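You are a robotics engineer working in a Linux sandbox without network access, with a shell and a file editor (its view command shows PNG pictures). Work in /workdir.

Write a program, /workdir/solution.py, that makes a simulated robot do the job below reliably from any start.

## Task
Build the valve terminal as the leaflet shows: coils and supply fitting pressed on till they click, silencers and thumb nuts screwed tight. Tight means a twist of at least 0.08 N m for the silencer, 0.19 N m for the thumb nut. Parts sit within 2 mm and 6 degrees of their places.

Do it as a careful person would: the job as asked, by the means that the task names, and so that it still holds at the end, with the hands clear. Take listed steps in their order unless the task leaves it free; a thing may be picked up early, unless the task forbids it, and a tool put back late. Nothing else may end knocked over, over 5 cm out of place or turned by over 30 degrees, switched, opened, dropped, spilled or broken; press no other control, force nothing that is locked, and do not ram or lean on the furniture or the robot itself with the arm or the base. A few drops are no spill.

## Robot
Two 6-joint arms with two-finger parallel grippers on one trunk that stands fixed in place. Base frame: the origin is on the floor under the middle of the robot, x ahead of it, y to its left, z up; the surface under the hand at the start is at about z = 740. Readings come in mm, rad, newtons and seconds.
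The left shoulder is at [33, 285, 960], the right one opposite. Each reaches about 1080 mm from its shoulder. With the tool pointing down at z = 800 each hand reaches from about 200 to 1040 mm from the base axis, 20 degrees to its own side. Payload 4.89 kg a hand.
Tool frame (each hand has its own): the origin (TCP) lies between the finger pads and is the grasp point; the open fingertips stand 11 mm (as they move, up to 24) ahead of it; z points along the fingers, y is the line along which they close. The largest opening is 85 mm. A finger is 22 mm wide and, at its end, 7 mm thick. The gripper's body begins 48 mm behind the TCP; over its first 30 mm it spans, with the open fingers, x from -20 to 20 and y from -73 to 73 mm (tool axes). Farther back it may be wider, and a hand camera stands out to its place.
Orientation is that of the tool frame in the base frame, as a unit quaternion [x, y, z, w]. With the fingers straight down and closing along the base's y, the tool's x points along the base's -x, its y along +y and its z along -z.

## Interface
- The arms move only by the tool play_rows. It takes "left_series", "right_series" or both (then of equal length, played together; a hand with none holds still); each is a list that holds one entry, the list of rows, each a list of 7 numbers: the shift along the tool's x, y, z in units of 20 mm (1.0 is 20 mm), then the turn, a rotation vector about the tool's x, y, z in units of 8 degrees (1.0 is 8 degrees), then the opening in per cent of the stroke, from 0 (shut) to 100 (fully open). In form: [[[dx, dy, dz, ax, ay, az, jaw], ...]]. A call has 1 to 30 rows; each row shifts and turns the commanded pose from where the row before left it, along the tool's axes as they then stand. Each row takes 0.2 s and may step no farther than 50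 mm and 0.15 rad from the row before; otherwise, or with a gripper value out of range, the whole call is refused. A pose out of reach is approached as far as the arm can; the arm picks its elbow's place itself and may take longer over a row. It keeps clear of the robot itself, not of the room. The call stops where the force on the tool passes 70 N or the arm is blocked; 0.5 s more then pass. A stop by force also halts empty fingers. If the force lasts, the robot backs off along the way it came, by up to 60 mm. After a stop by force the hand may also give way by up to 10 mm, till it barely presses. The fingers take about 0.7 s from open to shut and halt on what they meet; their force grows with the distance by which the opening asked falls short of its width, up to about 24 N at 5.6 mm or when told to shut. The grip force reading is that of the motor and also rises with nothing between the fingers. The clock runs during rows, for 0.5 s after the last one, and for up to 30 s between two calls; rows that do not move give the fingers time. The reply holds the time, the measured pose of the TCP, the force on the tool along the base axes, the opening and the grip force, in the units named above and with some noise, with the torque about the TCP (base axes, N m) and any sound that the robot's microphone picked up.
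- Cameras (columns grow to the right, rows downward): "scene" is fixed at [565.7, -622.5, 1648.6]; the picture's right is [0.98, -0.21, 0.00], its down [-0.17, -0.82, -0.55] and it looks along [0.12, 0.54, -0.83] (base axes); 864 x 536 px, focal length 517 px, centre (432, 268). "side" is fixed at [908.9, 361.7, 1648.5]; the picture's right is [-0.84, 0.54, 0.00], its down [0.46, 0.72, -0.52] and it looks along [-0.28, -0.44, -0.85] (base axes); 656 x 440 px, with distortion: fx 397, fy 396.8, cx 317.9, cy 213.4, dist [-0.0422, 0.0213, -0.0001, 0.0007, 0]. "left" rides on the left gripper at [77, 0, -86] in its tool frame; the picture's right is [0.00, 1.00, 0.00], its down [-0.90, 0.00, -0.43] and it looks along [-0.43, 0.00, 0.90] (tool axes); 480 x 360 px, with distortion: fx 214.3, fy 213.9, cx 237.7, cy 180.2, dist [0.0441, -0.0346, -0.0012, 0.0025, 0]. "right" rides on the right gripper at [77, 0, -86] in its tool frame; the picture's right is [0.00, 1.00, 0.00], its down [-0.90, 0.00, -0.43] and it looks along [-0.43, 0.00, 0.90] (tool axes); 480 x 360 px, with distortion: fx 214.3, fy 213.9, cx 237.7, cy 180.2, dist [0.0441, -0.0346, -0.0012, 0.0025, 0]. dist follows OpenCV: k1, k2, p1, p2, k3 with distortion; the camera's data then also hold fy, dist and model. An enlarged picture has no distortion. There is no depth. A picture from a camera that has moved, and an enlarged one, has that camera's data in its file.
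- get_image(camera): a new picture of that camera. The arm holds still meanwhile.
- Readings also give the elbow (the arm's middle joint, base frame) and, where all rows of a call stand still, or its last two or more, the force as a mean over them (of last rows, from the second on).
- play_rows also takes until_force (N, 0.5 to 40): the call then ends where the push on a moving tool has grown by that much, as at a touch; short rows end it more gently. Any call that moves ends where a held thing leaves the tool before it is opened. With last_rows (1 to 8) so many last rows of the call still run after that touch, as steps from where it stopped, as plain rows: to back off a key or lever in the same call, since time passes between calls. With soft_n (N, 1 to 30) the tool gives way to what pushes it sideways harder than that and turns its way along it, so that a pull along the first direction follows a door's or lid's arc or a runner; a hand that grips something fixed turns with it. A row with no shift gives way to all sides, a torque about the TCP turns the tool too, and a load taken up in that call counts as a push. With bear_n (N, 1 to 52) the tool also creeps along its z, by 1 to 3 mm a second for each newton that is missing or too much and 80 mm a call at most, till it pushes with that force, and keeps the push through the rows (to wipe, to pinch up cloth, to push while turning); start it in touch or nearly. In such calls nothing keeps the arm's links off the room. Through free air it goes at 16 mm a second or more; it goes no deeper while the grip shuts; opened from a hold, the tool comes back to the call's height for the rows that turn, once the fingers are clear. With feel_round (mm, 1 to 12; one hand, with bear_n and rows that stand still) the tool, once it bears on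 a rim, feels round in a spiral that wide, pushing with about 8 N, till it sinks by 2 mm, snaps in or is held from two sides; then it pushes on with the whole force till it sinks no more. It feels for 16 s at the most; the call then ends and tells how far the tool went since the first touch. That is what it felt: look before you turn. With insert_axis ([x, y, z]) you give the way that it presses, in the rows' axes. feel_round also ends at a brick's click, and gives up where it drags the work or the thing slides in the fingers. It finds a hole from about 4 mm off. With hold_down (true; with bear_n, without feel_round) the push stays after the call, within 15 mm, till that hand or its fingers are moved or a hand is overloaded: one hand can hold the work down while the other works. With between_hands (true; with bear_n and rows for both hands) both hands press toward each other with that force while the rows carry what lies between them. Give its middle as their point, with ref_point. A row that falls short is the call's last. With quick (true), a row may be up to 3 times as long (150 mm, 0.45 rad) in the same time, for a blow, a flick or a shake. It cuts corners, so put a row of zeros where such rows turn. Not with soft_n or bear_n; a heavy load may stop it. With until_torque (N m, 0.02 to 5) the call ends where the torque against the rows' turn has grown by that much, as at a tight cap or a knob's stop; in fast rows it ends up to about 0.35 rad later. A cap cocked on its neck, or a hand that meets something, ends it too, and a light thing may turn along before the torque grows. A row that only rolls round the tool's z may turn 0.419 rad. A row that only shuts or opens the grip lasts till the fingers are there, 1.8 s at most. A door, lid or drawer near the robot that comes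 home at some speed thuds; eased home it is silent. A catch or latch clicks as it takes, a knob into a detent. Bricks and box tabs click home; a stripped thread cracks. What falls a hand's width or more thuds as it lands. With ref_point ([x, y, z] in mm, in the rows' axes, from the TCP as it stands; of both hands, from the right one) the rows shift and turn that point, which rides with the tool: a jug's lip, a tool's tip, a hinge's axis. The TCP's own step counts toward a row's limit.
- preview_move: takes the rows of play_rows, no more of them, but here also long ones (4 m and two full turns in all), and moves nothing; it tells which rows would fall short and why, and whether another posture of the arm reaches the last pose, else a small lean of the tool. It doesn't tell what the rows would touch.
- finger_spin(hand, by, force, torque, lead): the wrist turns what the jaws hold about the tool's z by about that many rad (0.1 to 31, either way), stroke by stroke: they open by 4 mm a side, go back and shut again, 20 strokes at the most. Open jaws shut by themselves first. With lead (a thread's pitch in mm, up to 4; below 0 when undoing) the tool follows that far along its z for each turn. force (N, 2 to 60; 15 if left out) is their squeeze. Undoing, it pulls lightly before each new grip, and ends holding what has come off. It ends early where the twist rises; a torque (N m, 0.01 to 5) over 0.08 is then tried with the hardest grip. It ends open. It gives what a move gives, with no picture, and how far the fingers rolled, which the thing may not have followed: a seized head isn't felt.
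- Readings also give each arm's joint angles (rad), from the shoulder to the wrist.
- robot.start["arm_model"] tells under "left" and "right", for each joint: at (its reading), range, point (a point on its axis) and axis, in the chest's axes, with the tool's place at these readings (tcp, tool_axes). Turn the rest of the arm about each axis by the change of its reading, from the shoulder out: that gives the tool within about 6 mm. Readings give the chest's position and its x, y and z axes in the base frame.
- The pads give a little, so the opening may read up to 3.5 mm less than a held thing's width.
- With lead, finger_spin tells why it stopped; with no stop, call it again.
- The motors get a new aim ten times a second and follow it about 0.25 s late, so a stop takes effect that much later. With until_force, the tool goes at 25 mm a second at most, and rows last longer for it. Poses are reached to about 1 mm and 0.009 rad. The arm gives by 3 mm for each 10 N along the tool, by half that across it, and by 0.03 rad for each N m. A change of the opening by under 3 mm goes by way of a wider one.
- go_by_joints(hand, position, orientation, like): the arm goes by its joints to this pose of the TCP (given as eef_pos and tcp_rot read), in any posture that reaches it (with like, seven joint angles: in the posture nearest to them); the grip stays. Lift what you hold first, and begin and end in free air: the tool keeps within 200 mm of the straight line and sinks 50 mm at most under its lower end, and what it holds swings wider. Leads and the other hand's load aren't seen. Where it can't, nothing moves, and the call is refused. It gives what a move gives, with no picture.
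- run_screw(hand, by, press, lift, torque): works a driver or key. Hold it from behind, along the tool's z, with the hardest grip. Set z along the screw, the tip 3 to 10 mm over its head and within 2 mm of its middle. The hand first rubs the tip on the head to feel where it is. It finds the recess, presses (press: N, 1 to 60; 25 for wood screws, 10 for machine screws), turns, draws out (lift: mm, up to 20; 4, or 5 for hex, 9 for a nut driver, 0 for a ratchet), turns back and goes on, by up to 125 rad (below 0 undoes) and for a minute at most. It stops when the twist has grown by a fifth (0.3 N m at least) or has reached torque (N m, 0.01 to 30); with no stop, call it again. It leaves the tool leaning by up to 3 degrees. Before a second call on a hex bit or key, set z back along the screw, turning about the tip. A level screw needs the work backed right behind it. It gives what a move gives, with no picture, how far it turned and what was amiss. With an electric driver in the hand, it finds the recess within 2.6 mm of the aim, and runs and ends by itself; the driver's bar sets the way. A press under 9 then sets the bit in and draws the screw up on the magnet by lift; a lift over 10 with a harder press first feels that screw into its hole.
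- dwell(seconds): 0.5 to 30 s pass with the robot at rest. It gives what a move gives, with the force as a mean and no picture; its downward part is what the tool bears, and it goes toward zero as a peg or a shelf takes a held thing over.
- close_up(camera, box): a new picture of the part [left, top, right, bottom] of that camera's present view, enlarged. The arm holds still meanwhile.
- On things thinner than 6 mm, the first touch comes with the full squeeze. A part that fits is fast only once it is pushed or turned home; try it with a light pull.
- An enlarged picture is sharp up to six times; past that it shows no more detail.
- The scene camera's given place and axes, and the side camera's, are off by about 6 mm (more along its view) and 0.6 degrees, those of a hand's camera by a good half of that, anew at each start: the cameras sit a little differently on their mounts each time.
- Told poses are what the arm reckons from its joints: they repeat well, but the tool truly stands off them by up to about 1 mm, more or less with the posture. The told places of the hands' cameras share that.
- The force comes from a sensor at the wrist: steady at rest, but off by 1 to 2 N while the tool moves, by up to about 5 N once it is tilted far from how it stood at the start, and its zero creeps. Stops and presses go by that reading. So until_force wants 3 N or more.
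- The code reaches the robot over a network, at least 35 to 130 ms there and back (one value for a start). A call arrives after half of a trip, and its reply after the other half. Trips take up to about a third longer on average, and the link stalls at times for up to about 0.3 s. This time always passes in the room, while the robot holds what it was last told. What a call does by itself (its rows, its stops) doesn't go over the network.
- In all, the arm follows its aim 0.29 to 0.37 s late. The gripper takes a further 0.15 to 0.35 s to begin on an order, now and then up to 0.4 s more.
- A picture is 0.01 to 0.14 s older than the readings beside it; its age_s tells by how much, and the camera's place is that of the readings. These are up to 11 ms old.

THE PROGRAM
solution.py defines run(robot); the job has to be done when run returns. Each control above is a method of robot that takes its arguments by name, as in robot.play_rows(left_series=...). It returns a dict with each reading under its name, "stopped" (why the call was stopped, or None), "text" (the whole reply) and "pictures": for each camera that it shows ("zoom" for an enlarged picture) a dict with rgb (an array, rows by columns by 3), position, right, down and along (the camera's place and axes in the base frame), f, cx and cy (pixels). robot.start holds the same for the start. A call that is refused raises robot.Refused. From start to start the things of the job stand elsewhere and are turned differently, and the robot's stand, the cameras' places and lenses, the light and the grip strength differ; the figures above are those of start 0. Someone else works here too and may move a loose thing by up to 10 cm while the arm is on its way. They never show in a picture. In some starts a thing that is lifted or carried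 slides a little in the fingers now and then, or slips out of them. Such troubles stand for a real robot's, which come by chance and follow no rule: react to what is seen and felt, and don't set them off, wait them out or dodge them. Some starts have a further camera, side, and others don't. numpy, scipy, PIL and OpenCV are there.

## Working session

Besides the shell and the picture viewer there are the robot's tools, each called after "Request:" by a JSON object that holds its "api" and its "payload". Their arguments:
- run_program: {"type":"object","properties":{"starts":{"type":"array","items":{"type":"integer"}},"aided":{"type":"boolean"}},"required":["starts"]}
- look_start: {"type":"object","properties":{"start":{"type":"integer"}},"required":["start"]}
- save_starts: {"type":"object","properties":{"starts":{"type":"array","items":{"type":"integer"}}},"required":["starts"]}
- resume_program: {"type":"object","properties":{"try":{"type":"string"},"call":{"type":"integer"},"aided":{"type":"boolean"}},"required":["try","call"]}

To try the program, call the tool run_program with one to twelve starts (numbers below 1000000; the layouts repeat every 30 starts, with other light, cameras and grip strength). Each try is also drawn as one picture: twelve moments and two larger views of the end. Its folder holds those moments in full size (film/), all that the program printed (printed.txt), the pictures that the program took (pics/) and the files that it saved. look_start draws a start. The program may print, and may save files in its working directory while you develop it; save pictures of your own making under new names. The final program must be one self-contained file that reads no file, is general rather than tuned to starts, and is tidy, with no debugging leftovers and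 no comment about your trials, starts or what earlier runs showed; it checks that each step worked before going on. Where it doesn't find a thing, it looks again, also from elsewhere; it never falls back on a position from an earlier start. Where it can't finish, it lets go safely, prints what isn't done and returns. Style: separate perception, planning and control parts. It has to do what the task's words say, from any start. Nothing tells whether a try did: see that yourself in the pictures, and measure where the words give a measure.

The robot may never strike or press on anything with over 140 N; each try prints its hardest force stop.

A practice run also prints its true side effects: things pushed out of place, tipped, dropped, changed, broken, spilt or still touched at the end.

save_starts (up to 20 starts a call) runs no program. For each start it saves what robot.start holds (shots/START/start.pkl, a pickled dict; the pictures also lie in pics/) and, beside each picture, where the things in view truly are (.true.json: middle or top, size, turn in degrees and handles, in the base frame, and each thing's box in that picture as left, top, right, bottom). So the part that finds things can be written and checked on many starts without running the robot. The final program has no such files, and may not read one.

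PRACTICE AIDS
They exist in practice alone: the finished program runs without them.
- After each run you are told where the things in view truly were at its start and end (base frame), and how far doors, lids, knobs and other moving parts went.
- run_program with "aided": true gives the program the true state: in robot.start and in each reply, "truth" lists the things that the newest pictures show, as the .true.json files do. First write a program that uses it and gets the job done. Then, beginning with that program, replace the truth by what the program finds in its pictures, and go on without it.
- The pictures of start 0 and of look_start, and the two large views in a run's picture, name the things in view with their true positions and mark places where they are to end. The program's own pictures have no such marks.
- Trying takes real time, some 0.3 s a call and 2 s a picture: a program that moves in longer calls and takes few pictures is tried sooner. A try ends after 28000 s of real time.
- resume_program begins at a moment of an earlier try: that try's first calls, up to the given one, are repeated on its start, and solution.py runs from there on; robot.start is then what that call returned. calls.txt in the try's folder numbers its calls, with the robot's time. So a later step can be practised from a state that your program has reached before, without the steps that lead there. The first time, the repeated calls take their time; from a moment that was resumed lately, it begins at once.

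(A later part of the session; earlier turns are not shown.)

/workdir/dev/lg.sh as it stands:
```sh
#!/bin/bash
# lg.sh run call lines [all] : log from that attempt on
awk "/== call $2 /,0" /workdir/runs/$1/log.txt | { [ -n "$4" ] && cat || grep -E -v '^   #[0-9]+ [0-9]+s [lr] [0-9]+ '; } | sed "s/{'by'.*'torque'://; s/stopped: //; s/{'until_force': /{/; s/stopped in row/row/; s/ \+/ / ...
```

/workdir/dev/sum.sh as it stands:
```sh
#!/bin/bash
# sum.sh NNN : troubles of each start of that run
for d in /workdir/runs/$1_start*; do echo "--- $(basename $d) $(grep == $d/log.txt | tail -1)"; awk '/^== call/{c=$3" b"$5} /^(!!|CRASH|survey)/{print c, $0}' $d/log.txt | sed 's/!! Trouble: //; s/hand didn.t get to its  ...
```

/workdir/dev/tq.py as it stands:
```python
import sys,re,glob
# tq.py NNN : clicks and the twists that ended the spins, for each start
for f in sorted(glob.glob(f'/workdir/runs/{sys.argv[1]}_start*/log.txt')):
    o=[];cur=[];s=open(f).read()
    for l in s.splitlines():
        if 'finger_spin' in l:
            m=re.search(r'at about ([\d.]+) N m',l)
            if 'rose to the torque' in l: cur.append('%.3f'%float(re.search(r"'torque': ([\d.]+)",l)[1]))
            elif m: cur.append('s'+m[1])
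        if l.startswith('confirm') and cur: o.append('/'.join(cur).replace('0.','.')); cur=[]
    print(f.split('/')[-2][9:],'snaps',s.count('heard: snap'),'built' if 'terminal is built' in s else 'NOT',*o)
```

Request:
{"api": "run_program", "payload": {"starts": [205,206,207,208,209,210,211,212,213,214,215,228]}}

```text
start 205: the program ran to its end; ended at 1416 s after 487 calls; force stops 0; side effects: none; picture: runs/034_start205/film.png
truly, at the start (base frame, mm): seal plate middle [570.0, 345.0, 742.0], turned -90.0 degrees; blue valve middle [430.0, 372.0, 760.0], turned 11.0 degrees; seal plate middle [568.0, 294.0, 742.0], turned -100.0 degrees; red valve middle [649.0, 209.0, 760.0], turned -106.0 degrees; seal plate middle [521.0, 245.0, 752.0], turned -91.0 degrees; gold valve middle [661.0, 298.0, 760.0], turned 43.0 degrees; seal plate middle [532.0, 126.0, 742.0], turned -105.0 degrees; blue valve middle [741.0, 167.0, 760.0], turned -176.0 degrees; clamp bar middle [459.0, -20.0, 750.0], turned -108.0 degrees; solenoid coil middle [743.0, 13.0, 754.0], turned 58.0 degrees; solenoid coil middle [556.0, -13.0, 754.0], turned -107.0 degrees; solenoid coil middle [696.0, 113.0, 754.0], turned 93.0 degrees; solenoid coil middle [632.0, -346.0, 754.0], turned 131.0 degrees; silencer middle [667.0, -217.0, 761.0], turned -38.0 degrees; thumb nut middle [827.0, -306.0, 747.0], turned -132.0 degrees; silencer middle [531.0, -211.0, 761.0], turned 63.0 degrees
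truly, at the end (base frame, mm): seal plate middle [622.0, 52.0, 766.0], turned -90.0 degrees; blue valve middle [637.0, -62.0, 789.0], turned -91.0 degrees; seal plate middle [622.0, 14.0, 766.0], turned -90.0 degrees; red valve middle [636.0, 14.0, 789.0], turned -90.0 degrees; seal plate middle [622.0, -62.0, 766.0], turned -90.0 degrees; gold valve middle [637.0, -24.0, 789.0], turned -90.0 degrees; seal plate middle [622.0, -24.0, 766.0], turned -90.0 degrees; blue valve middle [637.0, 52.0, 789.0], turned -89.0 degrees; clamp bar middle [620.0, -5.0, 802.0], turned -90.0 degrees; solenoid coil middle [668.0, 14.0, 797.0], turned -90.0 degrees; solenoid coil middle [669.0, 53.0, 797.0], turned -90.0 degrees; solenoid coil middle [669.0, -62.0, 797.0], turned -91.0 degrees; solenoid coil middle [669.0, -24.0, 797.0], turned -90.0 degrees; silencer middle [650.0, -142.0, 785.0], turned -53.0 degrees; thumb nut middle [620.0, -105.0, 812.0], turned 177.0 degrees; silencer middle [650.0, 132.0, 785.0], turned 30.0 degrees

start 206: the program ran to its end; ended at 1656 s after 582 calls; force stops 0; side effects: none; picture: runs/034_start206/film.png
truly, at the start (base frame, mm): seal plate middle [696.0, 397.0, 753.0], turned -94.0 degrees; blue valve middle [956.0, 192.0, 760.0], turned 163.0 degrees; seal plate middle [647.0, 332.0, 742.0], turned -88.0 degrees; red valve middle [1004.0, 304.0, 760.0], turned -60.0 degrees; seal plate middle [698.0, 295.0, 753.0], turned -90.0 degrees; gold valve middle [822.0, 296.0, 760.0], turned 95.0 degrees; seal plate middle [699.0, 210.0, 742.0], turned -83.0 degrees; blue valve middle [800.0, 397.0, 760.0], turned -83.0 degrees; clamp bar middle [680.0, 59.0, 754.0], turned -91.0 degrees; solenoid coil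 middle [913.0, -327.0, 754.0], turned -169.0 degrees; solenoid coil middle [746.0, -66.0, 754.0], turned -149.0 degrees; solenoid coil middle [851.0, -200.0, 754.0], turned -56.0 degrees; solenoid coil middle [814.0, -308.0, 754.0], turned 69.0 degrees; silencer middle [724.0, -123.0, 761.0], turned -111.0 degrees; thumb nut middle [747.0, 69.0, 747.0], turned -119.0 degrees; silencer middle [732.0, -269.0, 761.0], turned 148.0 degrees
truly, at the end (base frame, mm): seal plate middle [822.0, 64.0, 766.0], turned -90.0 degrees; blue valve middle [837.0, -12.0, 789.0], turned -90.0 degrees; seal plate middle [822.0, 25.0, 766.0], turned -90.0 degrees; red valve middle [836.0, 64.0, 789.0], turned -89.0 degrees; seal plate middle [822.0, 102.0, 766.0], turned -90.0 degrees; gold valve middle [836.0, 26.0, 789.0], turned -89.0 degrees; seal plate middle [822.0, -12.0, 766.0], turned -90.0 degrees; blue valve middle [837.0, 101.0, 789.0], turned -90.0 degrees; clamp bar middle [820.0, 45.0, 802.0], turned -90.0 degrees; solenoid coil middle [868.0, 27.0, 797.0], turned -89.0 degrees; solenoid coil middle [869.0, 101.0, 797.0], turned -90.0 degrees; solenoid coil middle [868.0, 65.0, 797.0], turned -89.0 degrees; solenoid coil middle [869.0, -12.0, 797.0], turned -90.0 degrees; silencer middle [850.0, 182.0, 785.0], turned -76.0 degrees; thumb nut middle [820.0, 145.0, 812.0], turned -158.0 degrees; silencer middle [850.0, -92.0, 785.0], turned 178.0 degrees

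start 207: the program ran to its end; ended at 1472 s after 494 calls; force stops 0; side effects: none; picture: runs/034_start207/film.png
truly, at the start (base frame, mm): seal plate middle [751.0, 355.0, 742.0], turned -115.0 degrees; blue valve middle [939.0, 308.0, 760.0], turned -162.0 degrees; seal plate middle [693.0, 289.0, 753.0], turned -83.0 degrees; red valve middle [986.0, 65.0, 760.0], turned 168.0 degrees; seal plate middle [649.0, 241.0, 744.0], turned -102.0 degrees; gold valve middle [996.0, 369.0, 760.0], turned -3.0 degrees; seal plate middle [677.0, 147.0, 742.0], turned -108.0 degrees; blue valve middle [823.0, 241.0, 760.0], turned -37.0 degrees; clamp bar middle [714.0, -18.0, 750.0], turned -72.0 degrees; solenoid coil middle [739.0, -196.0, 754.0], turned -94.0 degrees; solenoid coil middle [824.0, -242.0, 754.0], turned -81.0 degrees; solenoid coil middle [779.0, -312.0, 754.0], turned 114.0 degrees; solenoid coil middle [908.0, 12.0, 754.0], turned -158.0 degrees; silencer middle [781.0, -382.0, 761.0], turned 89.0 degrees; thumb nut middle [720.0, -313.0, 747.0], turned -174.0 degrees; silencer middle [909.0, -121.0, 761.0], turned 11.0 degrees
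truly, at the end (base frame, mm): seal plate middle [822.0, -24.0, 766.0], turned -90.0 degrees; blue valve middle [837.0, -62.0, 789.0], turned -90.0 degrees; seal plate middle [822.0, 52.0, 766.0], turned -90.0 degrees; red valve middle [836.0, 14.0, 789.0], turned -90.0 degrees; seal plate middle [822.0, -62.0, 766.0], turned -90.0 degrees; gold valve middle [837.0, -24.0, 789.0], turned -90.0 degrees; seal plate middle [822.0, 14.0, 766.0], turned -90.0 degrees; blue valve middle [837.0, 52.0, 789.0], turned -90.0 degrees; clamp bar middle [820.0, -5.0, 802.0], turned -90.0 degrees; solenoid coil middle [868.0, 14.0, 797.0], turned -89.0 degrees; solenoid coil middle [869.0, -24.0, 797.0], turned -90.0 degrees; solenoid coil middle [869.0, -62.0, 797.0], turned -90.0 degrees; solenoid coil middle [869.0, 52.0, 797.0], turned -90.0 degrees; silencer middle [850.0, 132.0, 785.0], turned 86.0 degrees; thumb nut middle [820.0, -105.0, 812.0], turned -179.0 degrees; silencer middle [850.0, -142.0, 785.0], turned 16.0 degrees

start 208: the program ran to its end; ended at 1551 s after 543 calls; force stops 0; side effects: none; picture: runs/034_start208/film.png
truly, at the start (base frame, mm): seal plate middle [789.0, 429.0, 742.0], turned -90.0 degrees; blue valve middle [725.0, 100.0, 760.0], turned 174.0 degrees; seal plate middle [698.0, 412.0, 753.0], turned -108.0 degrees; red valve middle [930.0, 298.0, 760.0], turned -168.0 degrees; seal plate middle [750.0, 339.0, 742.0], turned -89.0 degrees; gold valve middle [841.0, 330.0, 760.0], turned -143.0 degrees; seal plate middle [690.0, 251.0, 742.0], turned -100.0 degrees; blue valve middle [908.0, 469.0, 760.0], turned -79.0 degrees; clamp bar middle [685.0, 84.0, 754.0], turned -91.0 degrees; solenoid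 coil middle [750.0, -157.0, 754.0], turned 28.0 degrees; solenoid coil middle [775.0, -98.0, 754.0], turned -179.0 degrees; solenoid coil middle [729.0, -44.0, 754.0], turned 148.0 degrees; solenoid coil middle [768.0, 82.0, 754.0], turned -172.0 degrees; silencer middle [630.0, 18.0, 761.0], turned -79.0 degrees; thumb nut middle [837.0, -172.0, 747.0], turned -153.0 degrees; silencer middle [910.0, -51.0, 761.0], turned 150.0 degrees
truly, at the end (base frame, mm): seal plate middle [822.0, 114.0, 766.0], turned -91.0 degrees; blue valve middle [837.0, 38.0, 789.0], turned -90.0 degrees; seal plate middle [822.0, 152.0, 766.0], turned -90.0 degrees; red valve middle [837.0, 114.0, 789.0], turned -90.0 degrees; seal plate middle [822.0, 76.0, 766.0], turned -90.0 degrees; gold valve middle [837.0, 76.0, 789.0], turned -90.0 degrees; seal plate middle [822.0, 38.0, 766.0], turned -90.0 degrees; blue valve middle [836.0, 152.0, 789.0], turned -90.0 degrees; clamp bar middle [820.0, 95.0, 802.0], turned -90.0 degrees; solenoid coil middle [869.0, 76.0, 797.0], turned -90.0 degrees; solenoid coil middle [868.0, 152.0, 797.0], turned -90.0 degrees; solenoid coil middle [869.0, 38.0, 797.0], turned -90.0 degrees; solenoid coil middle [869.0, 114.0, 797.0], turned -90.0 degrees; silencer middle [850.0, 232.0, 785.0], turned -77.0 degrees; thumb nut middle [820.0, 195.0, 812.0], turned -167.0 degrees; silencer middle [850.0, -42.0, 785.0], turned 156.0 degrees

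start 209: the program ran to its end; ended at 1481 s after 491 calls; force stops 0; side effects: none; picture: runs/034_start209/film.png
truly, at the start (base frame, mm): seal plate middle [679.0, 381.0, 742.0], turned -93.0 degrees; blue valve middle [766.0, 231.0, 760.0], turned 4.0 degrees; seal plate middle [677.0, 280.0, 752.0], turned -89.0 degrees; red valve middle [912.0, 152.0, 760.0], turned -19.0 degrees; seal plate middle [732.0, 113.0, 742.0], turned -96.0 degrees; gold valve middle [816.0, 378.0, 760.0], turned 85.0 degrees; seal plate middle [675.0, 226.0, 752.0], turned -97.0 degrees; blue valve middle [933.0, 336.0, 760.0], turned -73.0 degrees; clamp bar middle [646.0, 16.0, 743.0], turned -90.0 degrees; solenoid coil middle [977.0, -299.0, 754.0], turned 6.0 degrees; solenoid coil middle [819.0, -221.0, 754.0], turned -26.0 degrees; solenoid coil middle [718.0, -14.0, 754.0], turned 41.0 degrees; solenoid coil middle [963.0, -237.0, 754.0], turned -78.0 degrees; silencer middle [903.0, -144.0, 761.0], turned 59.0 degrees; thumb nut middle [902.0, 25.0, 747.0], turned 110.0 degrees; silencer middle [745.0, -85.0, 761.0], turned -102.0 degrees
truly, at the end (base frame, mm): seal plate middle [822.0, 52.0, 766.0], turned -90.0 degrees; blue valve middle [836.0, -62.0, 789.0], turned -90.0 degrees; seal plate middle [822.0, -62.0, 766.0], turned -90.0 degrees; red valve middle [837.0, 14.0, 789.0], turned -90.0 degrees; seal plate middle [822.0, 14.0, 766.0], turned -90.0 degrees; gold valve middle [837.0, -24.0, 789.0], turned -90.0 degrees; seal plate middle [822.0, -24.0, 766.0], turned -90.0 degrees; blue valve middle [837.0, 52.0, 789.0], turned -90.0 degrees; clamp bar middle [820.0, -6.0, 802.0], turned -90.0 degrees; solenoid coil middle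 [868.0, -62.0, 797.0], turned -90.0 degrees; solenoid coil middle [869.0, 14.0, 797.0], turned -90.0 degrees; solenoid coil middle [869.0, -24.0, 797.0], turned -90.0 degrees; solenoid coil middle [869.0, 52.0, 797.0], turned -90.0 degrees; silencer middle [850.0, -142.0, 785.0], turned 55.0 degrees; thumb nut middle [820.0, 95.0, 812.0], turned 81.0 degrees; silencer middle [850.0, 132.0, 785.0], turned -85.0 degrees

start 210: the program ran to its end; ended at 1457 s after 471 calls; force stops 0; side effects: none; picture: runs/034_start210/film.png
truly, at the start (base frame, mm): seal plate middle [706.0, 272.0, 742.0], turned -99.0 degrees; blue valve middle [820.0, -69.0, 760.0], turned -10.0 degrees; seal plate middle [590.0, 195.0, 753.0], turned -86.0 degrees; red valve middle [645.0, -60.0, 760.0], turned 27.0 degrees; seal plate middle [642.0, 146.0, 748.0], turned -92.0 degrees; gold valve middle [744.0, 152.0, 760.0], turned -26.0 degrees; seal plate middle [599.0, 62.0, 742.0], turned -91.0 degrees; blue valve middle [903.0, 213.0, 760.0], turned -118.0 degrees; clamp bar middle [576.0, -85.0, 754.0], turned -87.0 degrees; solenoid coil middle [744.0, -366.0, 754.0], turned -59.0 degrees; solenoid coil middle [706.0, -316.0, 754.0], turned 97.0 degrees; solenoid coil middle [815.0, -238.0, 754.0], turned -156.0 degrees; solenoid coil middle [626.0, -169.0, 754.0], turned -150.0 degrees; silencer middle [680.0, -469.0, 761.0], turned 16.0 degrees; thumb nut middle [691.0, -390.0, 747.0], turned 52.0 degrees; silencer middle [536.0, -184.0, 761.0], turned -70.0 degrees
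truly, at the end (base frame, mm): seal plate middle [722.0, -124.0, 766.0], turned -90.0 degrees; blue valve middle [736.0, -162.0, 789.0], turned -90.0 degrees; seal plate middle [722.0, -48.0, 766.0], turned -90.0 degrees; red valve middle [737.0, -86.0, 789.0], turned -90.0 degrees; seal plate middle [722.0, -162.0, 766.0], turned -90.0 degrees; gold valve middle [736.0, -124.0, 789.0], turned -91.0 degrees; seal plate middle [722.0, -86.0, 766.0], turned -89.0 degrees; blue valve middle [736.0, -48.0, 789.0], turned -90.0 degrees; clamp bar middle [720.0, -106.0, 802.0], turned -90.0 degrees; solenoid coil middle [769.0, -86.0, 797.0], turned -90.0 degrees; solenoid coil middle [768.0, -162.0, 797.0], turned -90.0 degrees; solenoid coil middle [768.0, -125.0, 797.0], turned -90.0 degrees; solenoid coil middle [768.0, -48.0, 797.0], turned -90.0 degrees; silencer middle [750.0, 32.0, 785.0], turned 64.0 degrees; thumb nut middle [720.0, -205.0, 812.0], turned -12.0 degrees; silencer middle [750.0, -242.0, 785.0], turned -136.0 degrees

start 211: the program ran to its end; ended at 1457 s after 493 calls; force stops 0; side effects: none; picture: runs/034_start211/film.png
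truly, at the start (base frame, mm): seal plate middle [583.0, 334.0, 742.0], turned -78.0 degrees; blue valve middle [640.0, -67.0, 760.0], turned 157.0 degrees; seal plate middle [596.0, 255.0, 753.0], turned -100.0 degrees; red valve middle [859.0, 272.0, 760.0], turned -114.0 degrees; seal plate middle [715.0, 198.0, 742.0], turned -72.0 degrees; gold valve middle [834.0, 12.0, 760.0], turned -10.0 degrees; seal plate middle [550.0, 143.0, 744.0], turned -91.0 degrees; blue valve middle [865.0, 180.0, 760.0], turned -121.0 degrees; clamp bar middle [560.0, -64.0, 750.0], turned -104.0 degrees; solenoid coil middle [840.0, -285.0, 754.0], turned 17.0 degrees; solenoid coil middle [540.0, -385.0, 754.0], turned 102.0 degrees; solenoid coil middle [656.0, -356.0, 754.0], turned 100.0 degrees; solenoid coil middle [838.0, -354.0, 754.0], turned -122.0 degrees; silencer middle [747.0, -316.0, 761.0], turned 171.0 degrees; thumb nut middle [826.0, -209.0, 747.0], turned 33.0 degrees; silencer middle [708.0, -297.0, 761.0], turned 121.0 degrees
truly, at the end (base frame, mm): seal plate middle [722.0, 2.0, 766.0], turned -90.0 degrees; blue valve middle [736.0, -112.0, 789.0], turned -90.0 degrees; seal plate middle [722.0, -74.0, 766.0], turned -90.0 degrees; red valve middle [736.0, -36.0, 789.0], turned -89.0 degrees; seal plate middle [722.0, -37.0, 766.0], turned -90.0 degrees; gold valve middle [736.0, -74.0, 789.0], turned -90.0 degrees; seal plate middle [722.0, -112.0, 766.0], turned -89.0 degrees; blue valve middle [736.0, 2.0, 789.0], turned -90.0 degrees; clamp bar middle [719.0, -56.0, 802.0], turned -90.0 degrees; solenoid coil middle [768.0, -36.0, 797.0], turned -89.0 degrees; solenoid coil middle [768.0, -112.0, 797.0], turned -90.0 degrees; solenoid coil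 middle [768.0, -74.0, 797.0], turned -90.0 degrees; solenoid coil middle [768.0, 2.0, 797.0], turned -90.0 degrees; silencer middle [750.0, -192.0, 785.0], turned 167.0 degrees; thumb nut middle [720.0, 45.0, 812.0], turned -50.0 degrees; silencer middle [750.0, 82.0, 785.0], turned 96.0 degrees

start 212: the program ran to its end; ended at 1807 s after 481 calls; force stops 0; side effects: none; picture: runs/034_start212/film.png
truly, at the start (base frame, mm): seal plate middle [679.0, 427.0, 742.0], turned -55.0 degrees; blue valve middle [664.0, 261.0, 760.0], turned -14.0 degrees; seal plate middle [737.0, 320.0, 742.0], turned -61.0 degrees; red valve middle [563.0, 503.0, 760.0], turned -86.0 degrees; seal plate middle [579.0, 333.0, 753.0], turned -89.0 degrees; gold valve middle [774.0, 385.0, 760.0], turned -104.0 degrees; seal plate middle [559.0, 261.0, 742.0], turned -97.0 degrees; blue valve middle [765.0, 507.0, 760.0], turned -55.0 degrees; clamp bar middle [583.0, 95.0, 754.0], turned -90.0 degrees; solenoid coil middle [829.0, 121.0, 754.0], turned 14.0 degrees; solenoid coil middle [881.0, -232.0, 754.0], turned -27.0 degrees; solenoid coil middle [767.0, -160.0, 754.0], turned -15.0 degrees; solenoid coil middle [818.0, -57.0, 754.0], turned -31.0 degrees; silencer middle [649.0, 121.0, 761.0], turned 10.0 degrees; thumb nut middle [675.0, -125.0, 747.0], turned 66.0 degrees; silencer middle [544.0, -3.0, 761.0], turned -119.0 degrees
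truly, at the end (base frame, mm): seal plate middle [722.0, 114.0, 766.0], turned -90.0 degrees; blue valve middle [736.0, 38.0, 789.0], turned -90.0 degrees; seal plate middle [722.0, 76.0, 766.0], turned -90.0 degrees; red valve middle [736.0, 114.0, 789.0], turned -89.0 degrees; seal plate middle [722.0, 38.0, 766.0], turned -90.0 degrees; gold valve middle [737.0, 76.0, 789.0], turned -90.0 degrees; seal plate middle [722.0, 152.0, 766.0], turned -90.0 degrees; blue valve middle [736.0, 152.0, 789.0], turned -89.0 degrees; clamp bar middle [720.0, 94.0, 802.0], turned -90.0 degrees; solenoid coil middle [768.0, 153.0, 797.0], turned -89.0 degrees; solenoid coil middle [769.0, 76.0, 797.0], turned -90.0 degrees; solenoid coil middle [768.0, 38.0, 797.0], turned -90.0 degrees; solenoid coil middle [768.0, 115.0, 797.0], turned -89.0 degrees; silencer middle [750.0, 232.0, 785.0], turned 29.0 degrees; thumb nut middle [720.0, -5.0, 812.0], turned 45.0 degrees; silencer middle [750.0, -42.0, 785.0], turned -142.0 degrees

start 213: the program ran to its end; ended at 1634 s after 487 calls; force stops 0; side effects: none; picture: runs/034_start213/film.png
truly, at the start (base frame, mm): seal plate middle [731.0, 199.0, 742.0], turned -68.0 degrees; blue valve middle [782.0, 106.0, 760.0], turned 89.0 degrees; seal plate middle [598.0, 224.0, 742.0], turned -93.0 degrees; red valve middle [880.0, 301.0, 760.0], turned -124.0 degrees; seal plate middle [601.0, 158.0, 744.0], turned -96.0 degrees; gold valve middle [884.0, -26.0, 760.0], turned -45.0 degrees; seal plate middle [761.0, 148.0, 742.0], turned -89.0 degrees; blue valve middle [875.0, 202.0, 760.0], turned -137.0 degrees; clamp bar middle [636.0, -103.0, 754.0], turned -88.0 degrees; solenoid coil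 middle [899.0, -266.0, 754.0], turned 8.0 degrees; solenoid coil middle [891.0, -134.0, 754.0], turned -51.0 degrees; solenoid coil middle [844.0, -370.0, 754.0], turned 77.0 degrees; solenoid coil middle [837.0, -425.0, 754.0], turned 99.0 degrees; silencer middle [871.0, -194.0, 761.0], turned -116.0 degrees; thumb nut middle [739.0, -379.0, 747.0], turned 3.0 degrees; silencer middle [850.0, -283.0, 761.0], turned 148.0 degrees
truly, at the end (base frame, mm): seal plate middle [772.0, -86.0, 766.0], turned -90.0 degrees; blue valve middle [787.0, -162.0, 789.0], turned -90.0 degrees; seal plate middle [772.0, -162.0, 766.0], turned -90.0 degrees; red valve middle [786.0, -86.0, 789.0], turned -90.0 degrees; seal plate middle [772.0, -124.0, 766.0], turned -90.0 degrees; gold valve middle [786.0, -124.0, 789.0], turned -90.0 degrees; seal plate middle [772.0, -48.0, 766.0], turned -90.0 degrees; blue valve middle [786.0, -48.0, 789.0], turned -90.0 degrees; clamp bar middle [770.0, -105.0, 802.0], turned -90.0 degrees; solenoid coil middle [818.0, -86.0, 797.0], turned -90.0 degrees; solenoid coil middle [818.0, -48.0, 797.0], turned -90.0 degrees; solenoid coil middle [819.0, -162.0, 797.0], turned -90.0 degrees; solenoid coil middle [818.0, -124.0, 797.0], turned -90.0 degrees; silencer middle [800.0, 32.0, 785.0], turned -177.0 degrees; thumb nut middle [770.0, -5.0, 812.0], turned -73.0 degrees; silencer middle [800.0, -242.0, 785.0], turned 85.0 degrees

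start 214: the program ran to its end; ended at 1491 s after 498 calls; force stops 0; side effects: none; picture: runs/034_start214/film.png
truly, at the start (base frame, mm): seal plate middle [677.0, 357.0, 742.0], turned -113.0 degrees; blue valve middle [706.0, 258.0, 760.0], turned -170.0 degrees; seal plate middle [601.0, 299.0, 753.0], turned -90.0 degrees; red valve middle [811.0, 226.0, 760.0], turned 166.0 degrees; seal plate middle [575.0, 240.0, 752.0], turned -84.0 degrees; gold valve middle [516.0, 325.0, 760.0], turned 171.0 degrees; seal plate middle [643.0, 142.0, 742.0], turned -102.0 degrees; blue valve middle [893.0, 372.0, 760.0], turned 146.0 degrees; clamp bar middle [557.0, 3.0, 743.0], turned -90.0 degrees; solenoid coil middle [691.0, -350.0, 754.0], turned 131.0 degrees; solenoid coil middle [784.0, -238.0, 754.0], turned -53.0 degrees; solenoid coil middle [670.0, -201.0, 754.0], turned -116.0 degrees; solenoid coil middle [865.0, -176.0, 754.0], turned -36.0 degrees; silencer middle [851.0, -294.0, 761.0], turned 73.0 degrees; thumb nut middle [519.0, -148.0, 747.0], turned 29.0 degrees; silencer middle [951.0, -215.0, 761.0], turned -115.0 degrees
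truly, at the end (base frame, mm): seal plate middle [722.0, 52.0, 766.0], turned -90.0 degrees; blue valve middle [736.0, 52.0, 789.0], turned -89.0 degrees; seal plate middle [722.0, 14.0, 766.0], turned -90.0 degrees; red valve middle [736.0, 14.0, 789.0], turned -90.0 degrees; seal plate middle [722.0, -62.0, 766.0], turned -90.0 degrees; gold valve middle [736.0, -24.0, 789.0], turned -89.0 degrees; seal plate middle [722.0, -24.0, 766.0], turned -90.0 degrees; blue valve middle [737.0, -62.0, 789.0], turned -90.0 degrees; clamp bar middle [720.0, -6.0, 802.0], turned -90.0 degrees; solenoid coil middle [769.0, -62.0, 797.0], turned -90.0 degrees; solenoid coil middle [768.0, 14.0, 797.0], turned -90.0 degrees; solenoid coil middle [768.0, 53.0, 797.0], turned -89.0 degrees; solenoid coil middle [768.0, -24.0, 797.0], turned -89.0 degrees; silencer middle [750.0, 132.0, 785.0], turned 39.0 degrees; thumb nut middle [720.0, -105.0, 812.0], turned 10.0 degrees; silencer middle [750.0, -142.0, 785.0], turned -137.0 degrees

start 215: the program ran to its end; ended at 1375 s after 448 calls; force stops 0; side effects: none; picture: runs/034_start215/film.png
truly, at the start (base frame, mm): seal plate middle [729.0, 339.0, 742.0], turned -90.0 degrees; blue valve middle [664.0, 423.0, 760.0], turned 31.0 degrees; seal plate middle [580.0, 330.0, 753.0], turned -89.0 degrees; red valve middle [809.0, 262.0, 760.0], turned 83.0 degrees; seal plate middle [676.0, 222.0, 742.0], turned -68.0 degrees; gold valve middle [816.0, 168.0, 760.0], turned -4.0 degrees; seal plate middle [596.0, 207.0, 753.0], turned -101.0 degrees; blue valve middle [649.0, 117.0, 760.0], turned -28.0 degrees; clamp bar middle [574.0, 11.0, 754.0], turned -90.0 degrees; solenoid coil middle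 [661.0, -262.0, 754.0], turned -109.0 degrees; solenoid coil middle [764.0, -294.0, 754.0], turned -79.0 degrees; solenoid coil middle [845.0, 57.0, 754.0], turned -92.0 degrees; solenoid coil middle [852.0, -132.0, 754.0], turned -24.0 degrees; silencer middle [655.0, -179.0, 761.0], turned 3.0 degrees; thumb nut middle [818.0, -51.0, 747.0], turned -103.0 degrees; silencer middle [860.0, -265.0, 761.0], turned 152.0 degrees
truly, at the end (base frame, mm): seal plate middle [722.0, 13.0, 766.0], turned -90.0 degrees; blue valve middle [736.0, -63.0, 789.0], turned -90.0 degrees; seal plate middle [722.0, -62.0, 766.0], turned -90.0 degrees; red valve middle [736.0, 14.0, 789.0], turned -89.0 degrees; seal plate middle [722.0, -24.0, 766.0], turned -90.0 degrees; gold valve middle [736.0, -24.0, 789.0], turned -89.0 degrees; seal plate middle [722.0, 52.0, 766.0], turned -90.0 degrees; blue valve middle [736.0, 52.0, 789.0], turned -90.0 degrees; clamp bar middle [720.0, -5.0, 802.0], turned -90.0 degrees; solenoid coil middle [768.0, 14.0, 797.0], turned -89.0 degrees; solenoid coil middle [768.0, 52.0, 797.0], turned -90.0 degrees; solenoid coil middle [768.0, -62.0, 797.0], turned -90.0 degrees; solenoid coil middle [768.0, -23.0, 797.0], turned -89.0 degrees; silencer middle [750.0, 132.0, 785.0], turned 33.0 degrees; thumb nut middle [720.0, -105.0, 812.0], turned -160.0 degrees; silencer middle [750.0, -142.0, 785.0], turned 169.0 degrees

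start 228: the program ran to its end; ended at 1954 s after 670 calls; force stops 0; side effects: none; picture: runs/034_start228/film.png
truly, at the start (base frame, mm): seal plate middle [535.0, 378.0, 742.0], turned -86.0 degrees; blue valve middle [478.0, 83.0, 760.0], turned -156.0 degrees; seal plate middle [554.0, 310.0, 753.0], turned -85.0 degrees; red valve middle [654.0, 207.0, 760.0], turned 116.0 degrees; seal plate middle [526.0, 261.0, 752.0], turned -85.0 degrees; gold valve middle [817.0, 323.0, 760.0], turned 95.0 degrees; seal plate middle [570.0, 113.0, 742.0], turned -114.0 degrees; blue valve middle [656.0, 324.0, 760.0], turned -91.0 degrees; clamp bar middle [572.0, -81.0, 748.0], turned -73.0 degrees; solenoid coil middle [611.0, -258.0, 754.0], turned 158.0 degrees; solenoid coil middle [796.0, -309.0, 754.0], turned -84.0 degrees; solenoid coil middle [493.0, -99.0, 754.0], turned 175.0 degrees; solenoid coil middle [680.0, -270.0, 754.0], turned 31.0 degrees; silencer middle [646.0, -175.0, 748.0], turned -91.0 degrees; thumb nut middle [677.0, -328.0, 747.0], turned 35.0 degrees; silencer middle [746.0, -115.0, 761.0], turned -76.0 degrees
truly, at the end (base frame, mm): seal plate middle [672.0, -24.0, 766.0], turned -90.0 degrees; blue valve middle [686.0, 52.0, 789.0], turned -89.0 degrees; seal plate middle [672.0, 14.0, 766.0], turned -90.0 degrees; red valve middle [686.0, 14.0, 789.0], turned -89.0 degrees; seal plate middle [672.0, -62.0, 766.0], turned -90.0 degrees; gold valve middle [687.0, -24.0, 789.0], turned -90.0 degrees; seal plate middle [672.0, 52.0, 766.0], turned -90.0 degrees; blue valve middle [686.0, -62.0, 789.0], turned -90.0 degrees; clamp bar middle [670.0, -4.0, 802.0], turned -90.0 degrees; solenoid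 coil middle [719.0, -24.0, 797.0], turned -90.0 degrees; solenoid coil middle [718.0, 53.0, 797.0], turned -89.0 degrees; solenoid coil middle [718.0, 15.0, 797.0], turned -89.0 degrees; solenoid coil middle [718.0, -62.0, 797.0], turned -90.0 degrees; silencer middle [700.0, -142.0, 785.0], turned 144.0 degrees; thumb nut middle [670.0, -105.0, 812.0], turned -9.0 degrees; silencer middle [700.0, 132.0, 785.0], turned -74.0 degrees
```

```bash
cd /workdir/dev; ./sum.sh 034 8 | grep -v "is built"; python tq.py 034; grep -E "^(look|pick|hold|==|!!).*" ../runs/034_start228/log.txt | grep -E "silencer|clamp|Trouble" | cut -c1-140
```

```text
--- 034_start205 == call 486 built 18 sim 1411s real 1468s cpu 95s
275 b10 the blue valve slipped out
275 b10 the left : the held thing left the tool)
--- 034_start206 == call 581 built 18 sim 1651s real 1687s cpu 141s
165 b3 the fingers missed the seal plate
199 b4 the left : the held thing left the tool)
425 b14 the right : the held thing left the tool)
--- 034_start207 == call 493 built 18 sim 1466s real 1567s cpu 110s
--- 034_start208 == call 542 built 18 sim 1546s real 1650s cpu 140s
--- 034_start209 == call 490 built 18 sim 1476s real 1525s cpu 92s
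--- 034_start210 == call 470 built 18 sim 1452s real 1500s cpu 84s
--- 034_start211 == call 492 built 18 sim 1452s real 1561s cpu 90s
444 b17 the fingers missed the thumb nut
--- 034_start212 == call 480 built 18 sim 1800s real 1850s cpu 86s
--- 034_start213 == call 486 built 18 sim 1629s real 1652s cpu 92s
129 b3 the seal plate isn't where it was
154 b4 the left : the held thing left the tool)
--- 034_start214 == call 497 built 18 sim 1486s real 1536s cpu 123s
157 b3 the fingers missed the seal plate
--- 034_start215 == call 447 built 18 sim 1369s real 1476s cpu 85s
--- 034_start228 == call 669 built 18 sim 1950s real 2095s cpu 322s
 survey 18 clamp bar[674. 329. 779.]t15s0.62
235 b6 the left : the held thing left the tool)
350 b10 the clamp bar isn't where it was
467 b15 there is no way to grasp the clamp bar
482 b15 no hand can get at the clamp bar
482 b15 the left : the held thing left the tool)
586 b16 the right : the held thing left the tool)
205 snaps 5 built .135/.135 .135/.135 .245/.220 .245/.220
206 snaps 5 built .135/.135 .135/.135 .245/.220 .245/.220
207 snaps 5 built .135/.135 .135/.135 .245/.220 .245/.220
208 snaps 5 built .135/.135 .135/.135 .245/.220 .245/.220
209 snaps 5 built .135/.135 .135/.135 .245/.220 .245/.220
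210 snaps 5 built .135/.135 .135/.135 .245/.220 .245/.220
211 snaps 5 built .135/.135 .135/.135 .245/.220 .245/.220
212 snaps 5 built .135/.135 .135/.135 .220/.200 .220/.200
213 snaps 5 built .135/.135 .135/.135 .245/.220 .245/.205
214 snaps 5 built .135/.135 .135/.135 .245/.220 .245/.220
215 snaps 5 built .135/.135 .135/.135 .245/.220 .245/.220
228 snaps 5 built .135/.135 .135/.135 .245/.220 .245/.220
look d7 silencer[ 746. -115.  761.]t0s0.67 moved [-0.2 -0.3  0.1  0.   0.  21.8] True
pick silencer right final w 16 30.0 lean 0 cost 0 
look d12 silencer[ 647. -174.  748.]t90s0.56 moved [-0.4 -0.2  0.   0.   0.  -1.4] True
look d13 silencer[ 647. -175.  748.]t90s0.59 moved [ 0.3 -0.1  0.  -0.  -0.   0.1] True
pick silencer right relay to [ 638. -175.  748.] tilt 90 w 0 0 lean 0 cost 0 rough
look d15 silencer[ 642. -175.  748.]t90s0.57 moved [-0.4 -0.2  1.3 -4.7 -2.2 -0. ] True
look d16 silencer[ 642. -175.  748.]t90s0.62 moved [ 0.1 -0.2 -0.   0.   0.  -0. ] True
pick silencer right relay to [ 750. -196.  748.] tilt 90 w 43 48.0 lean 40 cost 84 
look d18 silencer[ 742. -216.  748.]t90s0.65 moved [ 2.2 -1.2 -1.4 -0.  -0.1 -0.4] True
pick silencer right relay to [ 739. -215.  740.] tilt 0 w 16 30.0 lean 30 cost 13 
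look d20 silencer[ 740. -215.  761.]t0s0.67 moved [ -0.2  -0.1  -1.   -0.1   0.5 -36.5] True
pick silencer right final w 16 30.0 lean 0 cost 0 
!! Trouble: the left hand didn't get to its place (stopped in row 7 (left hand): the held thing left the tool)
look d65 clamp bar[674. 329. 779.]t15s0.62 moved [0. 0. 0. 0. 0. 0.] False
!! Trouble: the clamp bar isn't where it was
look d93 clamp bar[561. 292. 748.]t90s0.71 moved [-4.3 38.8 -0.   0.   0.   0.3] True
look d94 clamp bar[560. 306. 745.]t43s0.47 moved [ -6.   14.3  -4.7  -0.6 133.2   0. ] True
!! Trouble: there is no way to grasp the clamp bar
!! Trouble: no hand can get at the clamp bar
look d105 clamp bar[573. -81. 750.]t30s0.52 moved [ 22.8 -42.7 -11.1  17.  -55.8  -1.3] True
look d106 clamp bar[572. -81. 747.]t54s0.70 moved [-1.6 -0.6 -2.  -7.2 22.9  1.2] True
pick clamp bar left relay to [499. -13. 746.] tilt 54 w 6 24.73 lean 0 cost 45 rough
!! Trouble: the left hand didn't get to its place (stopped in row 10 (left hand): the held thing left the tool)
look d108 clamp bar[575. -86. 748.]t109s0.80 moved [ 1.2 -0.3  1.4  2.7 -9.  -0.1] True
pick clamp bar left relay to [499.  -8. 746.] tilt 54 w 6 20.0 lean 19 cost 37 
look d110 clamp bar[497. -22. 742.]t0s0.82 moved [ -2.4 -13.5 -11.1  -3.2 -80.  156.9] True
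look d111 clamp bar[497. -22. 742.]t0s0.79 moved [ 0.1 -0.1 -0.4 -0.  -0.  -0. ] True
pick clamp bar left final w 16 30.0 lean 0 cost 2 
!! Trouble: the right hand didn't get to its place (stopped in row 4 (right hand): the held thing left the tool)
```

```bash
cd /workdir/dev; sed -n 30,80p data.py; cat hooks.py | head -70; ls ../runs/034_start228 | tr '\n' ' ' | cut -c1-1500; W=170 ./lg.sh 034_start228 345 60 | grep -v "^base\|^hold\|^in \|^confirm" | head -50; head -8 ../runs/034_start228/log.txt | cut -c1-600
```

```text
    return V,{h:cal[h][0] for h in cal}
def ortho(views,Ms,z,xr,yr,res=1.0):
    xs=np.arange(xr[1],xr[0],-res); ys=np.arange(yr[1],yr[0],-res)
    P=grid(xs,ys,[z]); best=np.full(len(P),1e9); out=np.zeros((len(P),3),np.float32)
    for h,v in views:
        W=apply(Ms[h],P); px=v.project(W); ok=((px>1)&(px<v.size-2)).all(1)
        c=cv2.remap(np.float32(v.rgb)/v.grey,np.float32(px).reshape(len(xs),len(ys),2),None,cv2.INTER_CUBIC).reshape(-1,3)
        d=norm(W-v.eye); k=ok&(d<best); out[k]=c[k]; best[k]=d[k]
    return out.reshape(len(xs),len(ys),3)
def u8(im): return np.ascontiguousarray(np.uint8(np.clip(im*150,0,255))[:,:,::-1])
KINDS={k.name:k for k in [SUPPLY_FITTING,SILENCERS,SEAL_PLATES,*VALVES.values(),COILS,CLAMP_BAR,THUMB_NUTS]}
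def hits(v,body,pose,others=(),size=320,reach=.8):
    o=visible_outline(v,body,pose,others)
    px=v.project(apply(pose,body.corners)); c=(px.min(0)+px.max(0))/2; z=size/(np.ptp(px,axis=0).max()*1.2+6)
    A=np.c_[z*np.eye(2),size/2-z*c]; im=cv2.warpAffine(np.ascontiguousarray(v.rgb[:,:,::-1]),A,(size,size),flags=cv2.INTER_CUBIC)
    if len(o.points)>2:
        m=match_edges(v,o,pose,reach); h=m.strength*ramp(np.abs(misfit(v,m,pose))/(0.8+0.25*m.scale),2,1)
        for q,k in zip(v.project(apply(pose,o.points))*z+A[:,2],h): cv2.circle(im,tuple(np.int32(q*16)),18,(255*(1-k),255*k,255*(1-k)),-1,cv2.LINE_AA,4)
    return im
def sheet(ims,cols,f='/workdir/v/a.png'):
    ims=list(ims)
    while len(ims)%cols: ims.append(0*ims[0])
    cv2.imwrite(f,np.vstack([np.hstack(ims[i:i+cols]) for i in range(0,len(ims),cols)]))
def mkworld(d,s):
    W=World(d['M'],d['L']); W.parts=[Part(KINDS[n],*r) for n,*r in d['parts']]
    st=pickle.load(open(f'/workdir/shots/{s%30}/start.pkl','rb')); rob=types.SimpleNamespace(start=st); arms=[Arm(rob,'right'),Arm(rob,'left')]
    for a,aim in zip(arms,d.get('aims',())): a.aim=aim
    P=Planner(W,arms,leaflet_steps(d['order'])); P.built={P.seats[i]:W.parts[j] for i,j in d['built'].items()}
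    return W,P
def mkviews(raw):
    cams={}
    return [mkview(d,cams.setdefault(c[2],Camera(*c))) for d,c in raw]
def ps(p): return f'{p.kind.name}{p.middle.round()}t{tilt(p.pose):.0f}s{p.score:.2f}' if p else None
def sno(f): return int(f.split('start')[1].split('/')[0])
import json
def picview(f,cam,opening=85.):
    j=json.load(open(f.replace('.png','.json'))); R=np.c_[j['right'],j['down'],j['along']]; u,_,vt=np.linalg.svd(R)
    return View(dict(rgb=cv2.imread(f)[:,:,::-1].copy(),**j),make_pose(j['position'],u@vt)@inverse(CAMERA_MOUNT),opening,cam)
def crops(V,p,n=2,r=45):
    p=np.array(p,float); ims=[]
    for v in sorted((v for v in V if v.shows(p[None])[0]),key=lambda v:norm(v.eye-p))[:n]:
        c=v.project(p); z=160/(r*v.f/norm(v.eye-p)); ims.append(cv2.warpAffine(np.ascontiguousarray(v.rgb[:,:,::-1]),np.c_[z*np.eye(2),160-z*c],(320,320),flags=cv2.INTER_CUBIC))
    return ims
def surv(r,d=0):
    raw,st,st2=pickle.load(open(f'/workdir/runs/{r}/d{d:03d}_views.pkl','rb')); return mkviews(raw),*mkworld(st2 or st,sno(r))
def near(V,p,n=3):
    p=np.array(p,float); vs=sorted((v for v in V if v.shows(p[None])[0]),key=lambda v:norm(v.eye-p)); return [v for v in vs if v.camera is vs[0].camera][:n]

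# ---- dev hooks ----
import builtins as _b, random
def print(*a, file=None):
    if file is None: _b.print('!!', *[str(x).replace('; the commanded pose is now the measured one', '') for x in a], file=_LOG)
    else: _b.print(*a, file=file)
_last = {}
def _wrap(owner, name, after=None, before=None):
    real = owner[name] if isinstance(owner, dict) else getattr(owner, name)
    def f(*a, **k):
        c = before(*a, **k) if before else None
        r = real(*a, **k)
        if after: after(r, c, *a, **k)
        return r
    owner.__setitem__(name, f) if isinstance(owner, dict) else setattr(owner, name, f)
def _fit(r, c, body, pose, views, *a, **k): _last.update(fit=(body, pose, r, views))
_wrap(globals(), 'fit', _fit)
_wrap(globals(), 'verify', lambda r, c, kind, pose, *a: _last.update(refine=(pose, r)))
_wrap(Arm, 'photograph', lambda r, c, *a, **k: _last.update(view=r))
def _raw(v): return dict(rgb=v.rgb, f=v.f, centre=v.centre, tool=v.tool, opening=v.opening), (v.camera.mount, v.camera.tint, v.camera.level)
def _state(job):
    W = job.world; built = {job.planner.seats.index(s): W.parts.index(p) for s, p in job.planner.built.items()} if job.planner else {}
    return dict(M=W.manifold, L=W.leaflet, order=_last['order'], parts=[(p.kind.name, p.pose, p.score, p.known, p.fast, p.seated) for p in W.parts], built=built,
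                cams=[(a.camera.mount, a.camera.tint, a.camera.level, a.jaw) for a in job.cell.arms], aims=[a.aim for a in job.cell.arms], truth=job.robot.last.get('truth'))
def _keep(tag, v, body, pose, others=(), prior=None):
    snap(tag, v, [Placed(body, pose)], others)
    name = [k.name for k in _KINDS.values() if k.body is body]
    if name: pickle.dump((*_raw(v), name, pose, prior, _state(_last['job'])), open(f'd{_N[0]:03d}_{tag}.pkl', 'wb'))
_KINDS = {k.name: k for k in [SUPPLY_FITTING, SILENCERS, SEAL_PLATES, *VALVES.values(), COILS, CLAMP_BAR, THUMB_NUTS]}
def _s(p): return f'{p.kind.name}{p.middle.round()}t{tilt(p.pose):.0f}s{p.score:.2f}'
def _look(r, c, cell, arm, p): _keep('look', _last['view'], *p.placed, cell.world.things(p), c); log(f'look d{_N[0]}', _s(p), 'moved', sb(c, p.pose).round(1), r)
_wrap(Cell, 'look_at', _look, lambda cell, arm, p: p.pose)
def _hold(r, c, body, hold, v): _keep('hold', v, body, v.tool @ r[0], (), hold); log(f'hold d{_N[0]}', sb(hold, r[0]).round(1), r[1], fit(body, r[0], [v.from_the_hand()], (.01,) * 6, (.5,))[1])
_wrap(globals(), 'measure_hold', _hold)
def _loc(r, c, cell, arm, things, *a):
    b, p, res, vs = _last['fit']; _keep('base', vs[0], b, res[0], [o for o in cell.world.things() if not any(o.pose is t.pose for t in things)]); log(f'base d{_N[0]}', sb(p, res[0]).round(1), res[1])
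_wrap(Cell, 'locate', _loc)
_confirm = Job.confirm
def _conf(job, arm, seat):
    try: return _confirm(job, arm, seat)
    finally:
        p, r = _last['refine']; _keep('done', _last['view'], *r.placed, job.world.things(job.part), p); log(f'confirm d{_N[0]}', r.kind.name, sb(p, r.pose).round(1), r.score)
Job.confirm = _conf
_wrap(Job, 'approach', lambda t, c, job, plan: log('pick', job.part.kind.name, t.arm.hand, 'final' if t.final else f'relay to {t.target[:3, 3].round()} tilt {tilt(t.target):.0f}', 'w', t.grasp.width, t.grasp.opening, 'lean', round(180 - tilt(t.grasp.tool)), 'cost', round(t.cost), '' if t.grasp.exact else 'rough'))
_wrap(Job, 'feel_in', lambda r, c, job, arm, seat, tool, hops: log('in', seat.kind.name, r, sb(tool, arm.tool)[:3].round(1), 'calls', job.robot.n - c), lambda job, *a: job.robot.n)
def _rev(views, c, cell, point, *a):
    _N[0] += 1; pickle.dump(([_raw(v) for v in views], c[1], _state(_last['job'])), open(f'd{_N[0]:03d}_views.pkl', 'wb'))
    log(f'review d{_N[0]}', point[:2].round(), len(views), f'{_time.process_time() - c[2]:.0f}s', *[_s(p) if p.known else 'GONE ' + p.kind.name for p, (k, m) in zip(cell.world.parts, c[0]) if k != p.known or norm(m - p.middle) > 4])
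_wrap(Cell, 'review', _rev, lambda cell, *a: ([(p.known, p.middle) for p in cell.world.parts], _state(_last['job']), _time.process_time()))
_wrap(globals(), 'find_stray', lambda r, c, *a: log('stray', _s(r), f'{_time.process_time() - c:.0f}s'), lambda *a: _time.process_time())
def _fp(r, c, views, wanted, *a):
    if len(wanted) == 18: pickle.dump(([_raw(v) for v in views], _state(_last['job']), None), open('d000_views.pkl', 'wb'))
_wrap(globals(), 'find_parts', _fp)
_wrap(Cell, 'survey', lambda r, c, cell: log('survey', sum(p.known for p in cell.world.parts), *[_s(p) for p in cell.world.parts if not p.sure]))
_wrap(Cell, 'calibrate', lambda r, c, cell, arm: log('calibrated', arm.hand, r[:3, 3], sb(CAMERA_MOUNT, arm.camera.mount), _last['fit'][2][1]))
_wrap(Cell, 'read_leaflet', lambda r, c, cell: (log('order', r), _last.update(order=r)))
def _dump(job, *a):
    if not job.planner or not job.robot.n: return
    log(f'== call {job.robot.n} built {len(job.planner.built)} sim {job.robot.last["time"]:.0f}s real {_time.time() - job.robot.t0:.0f}s cpu {_time.process_time():.0f}s')
    pickle.dump(_state(job), open(f'state{job.robot.n}.pkl', 'wb'))
def _before(job, *a):
    _dump(job)
    if len(job.planner.built) >= STOP or _time.time() - job.robot.t0 > LIMIT: raise Lost('dev stop')
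_wrap(Job, 'attempt', before=_before)
_wrap(Job, 'finish', before=_dump)
_wrap(Job, '__init__', lambda r, c, job, robot: _last.update(job=job))
_run = run
RESUME, STOP, LIMIT = None, 99, 3000
def run(robot):
    try: _dev(robot)
calls.txt d000_views.pkl d001_views.pkl d002_look.jpg d002_look.pkl d003_hold.jpg d003_hold.pkl d004_base.jpg d005_base.jpg d006_done.jpg d006_done.pkl d007_look.jpg d007_look.pkl d008_hold.jpg d008_hold.pkl d009_base.jpg d010_base.jpg d011_done.jpg d011_done.pkl d012_look.jpg d012_look.pkl d013_look.jpg d013_look.pkl d014_views.pkl d015_look.jpg d015_look.pkl d016_look.jpg d016_look.pkl d017_hold.jpg d017_hold.pkl d018_look.jpg d018_look.pkl d019_hold.jpg d019_hold.pkl d020_look.jpg d020_look.pkl d021_hold.jpg d021_hold.pkl d022_base.jpg d023_base.jpg d024_done.jpg d024_done.pkl d025_look.jpg d025_look.pkl d026_hold.jpg d026_hold.pkl d027_base.jpg d028_base.jpg d029_done.jpg d029_done.pkl d030_look.jpg d030_look.pkl d031_hold.jpg d031_hold.pkl d032_base.jpg d033_base.jpg d034_done.jpg d034_done.pkl d035_look.jpg d035_look.pkl d036_hold.jpg d036_hold.pkl d037_base.jpg d038_base.jpg d039_done.jpg d039_done.pkl d040_look.jpg d040_look.pkl d041_look.jpg d041_look.pkl d042_views.pkl d043_look.jpg d043_look.pkl d044_hold.jpg d044_hold.pkl d045_base.jpg d046_base.jpg d047_done.jpg d047_done.pkl d048_look.jpg d048_look.pkl d049_hold.jpg d049_hold.pkl d050_look.jpg d050_look.pkl d051_hold.jpg d051_hold.pkl d052_base.jpg d053_base.jpg d054_done.jpg d054_done.pkl d055_look.jpg d055_look.pkl d056_hold.jpg d056_hold.pkl d057_base.jpg d058_base.jpg d059_done.jpg d059_done.pkl d060_look.jpg d060_look.pkl d061_hold.jpg d061_hold.pkl d062_base.jpg d063_base.jpg d064_done.jpg d064_done.pkl d0

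   #1 2s l 7  [ 449.6  519.6 1050.2] F [ 0.8 -0.9 -0.2] Tz 0.01 w 85.1 
   #2 4s r 8  [ 720.3   -0.1 1060.1] F [-0.4  0.   0.5] Tz 0.02 w 85.1 
   #4 7s r 5  [ 686.4   -6.7 1060.3] F [-2.6  0.6  0.6] Tz -0.02 w 85.1 
   #6 9s r 7  [647.1  -7.9 935.8] F [-1.6  0.6  1.1] Tz -0.02 w 85.1 
   #9 13s r 14  [667.6 -60.6 928.2] F [-0.7 -0.2 -0.1] Tz -0.01 w 85.1 
   #11 19s r 25  [667.7  48.  927.3] F [ 0.2 -0.8 -0.2] Tz 0.02 w 85.1 
   #13 26s r 30  [647.3  12.3 919.4] F [-0.1 -0.2 -0.3] Tz 0.01 w 85.1 
   #14 27s r 6  [643.8   6.3 918.8] F [0.1 0.5 0.4] Tz 0.0 w 85.1 
```

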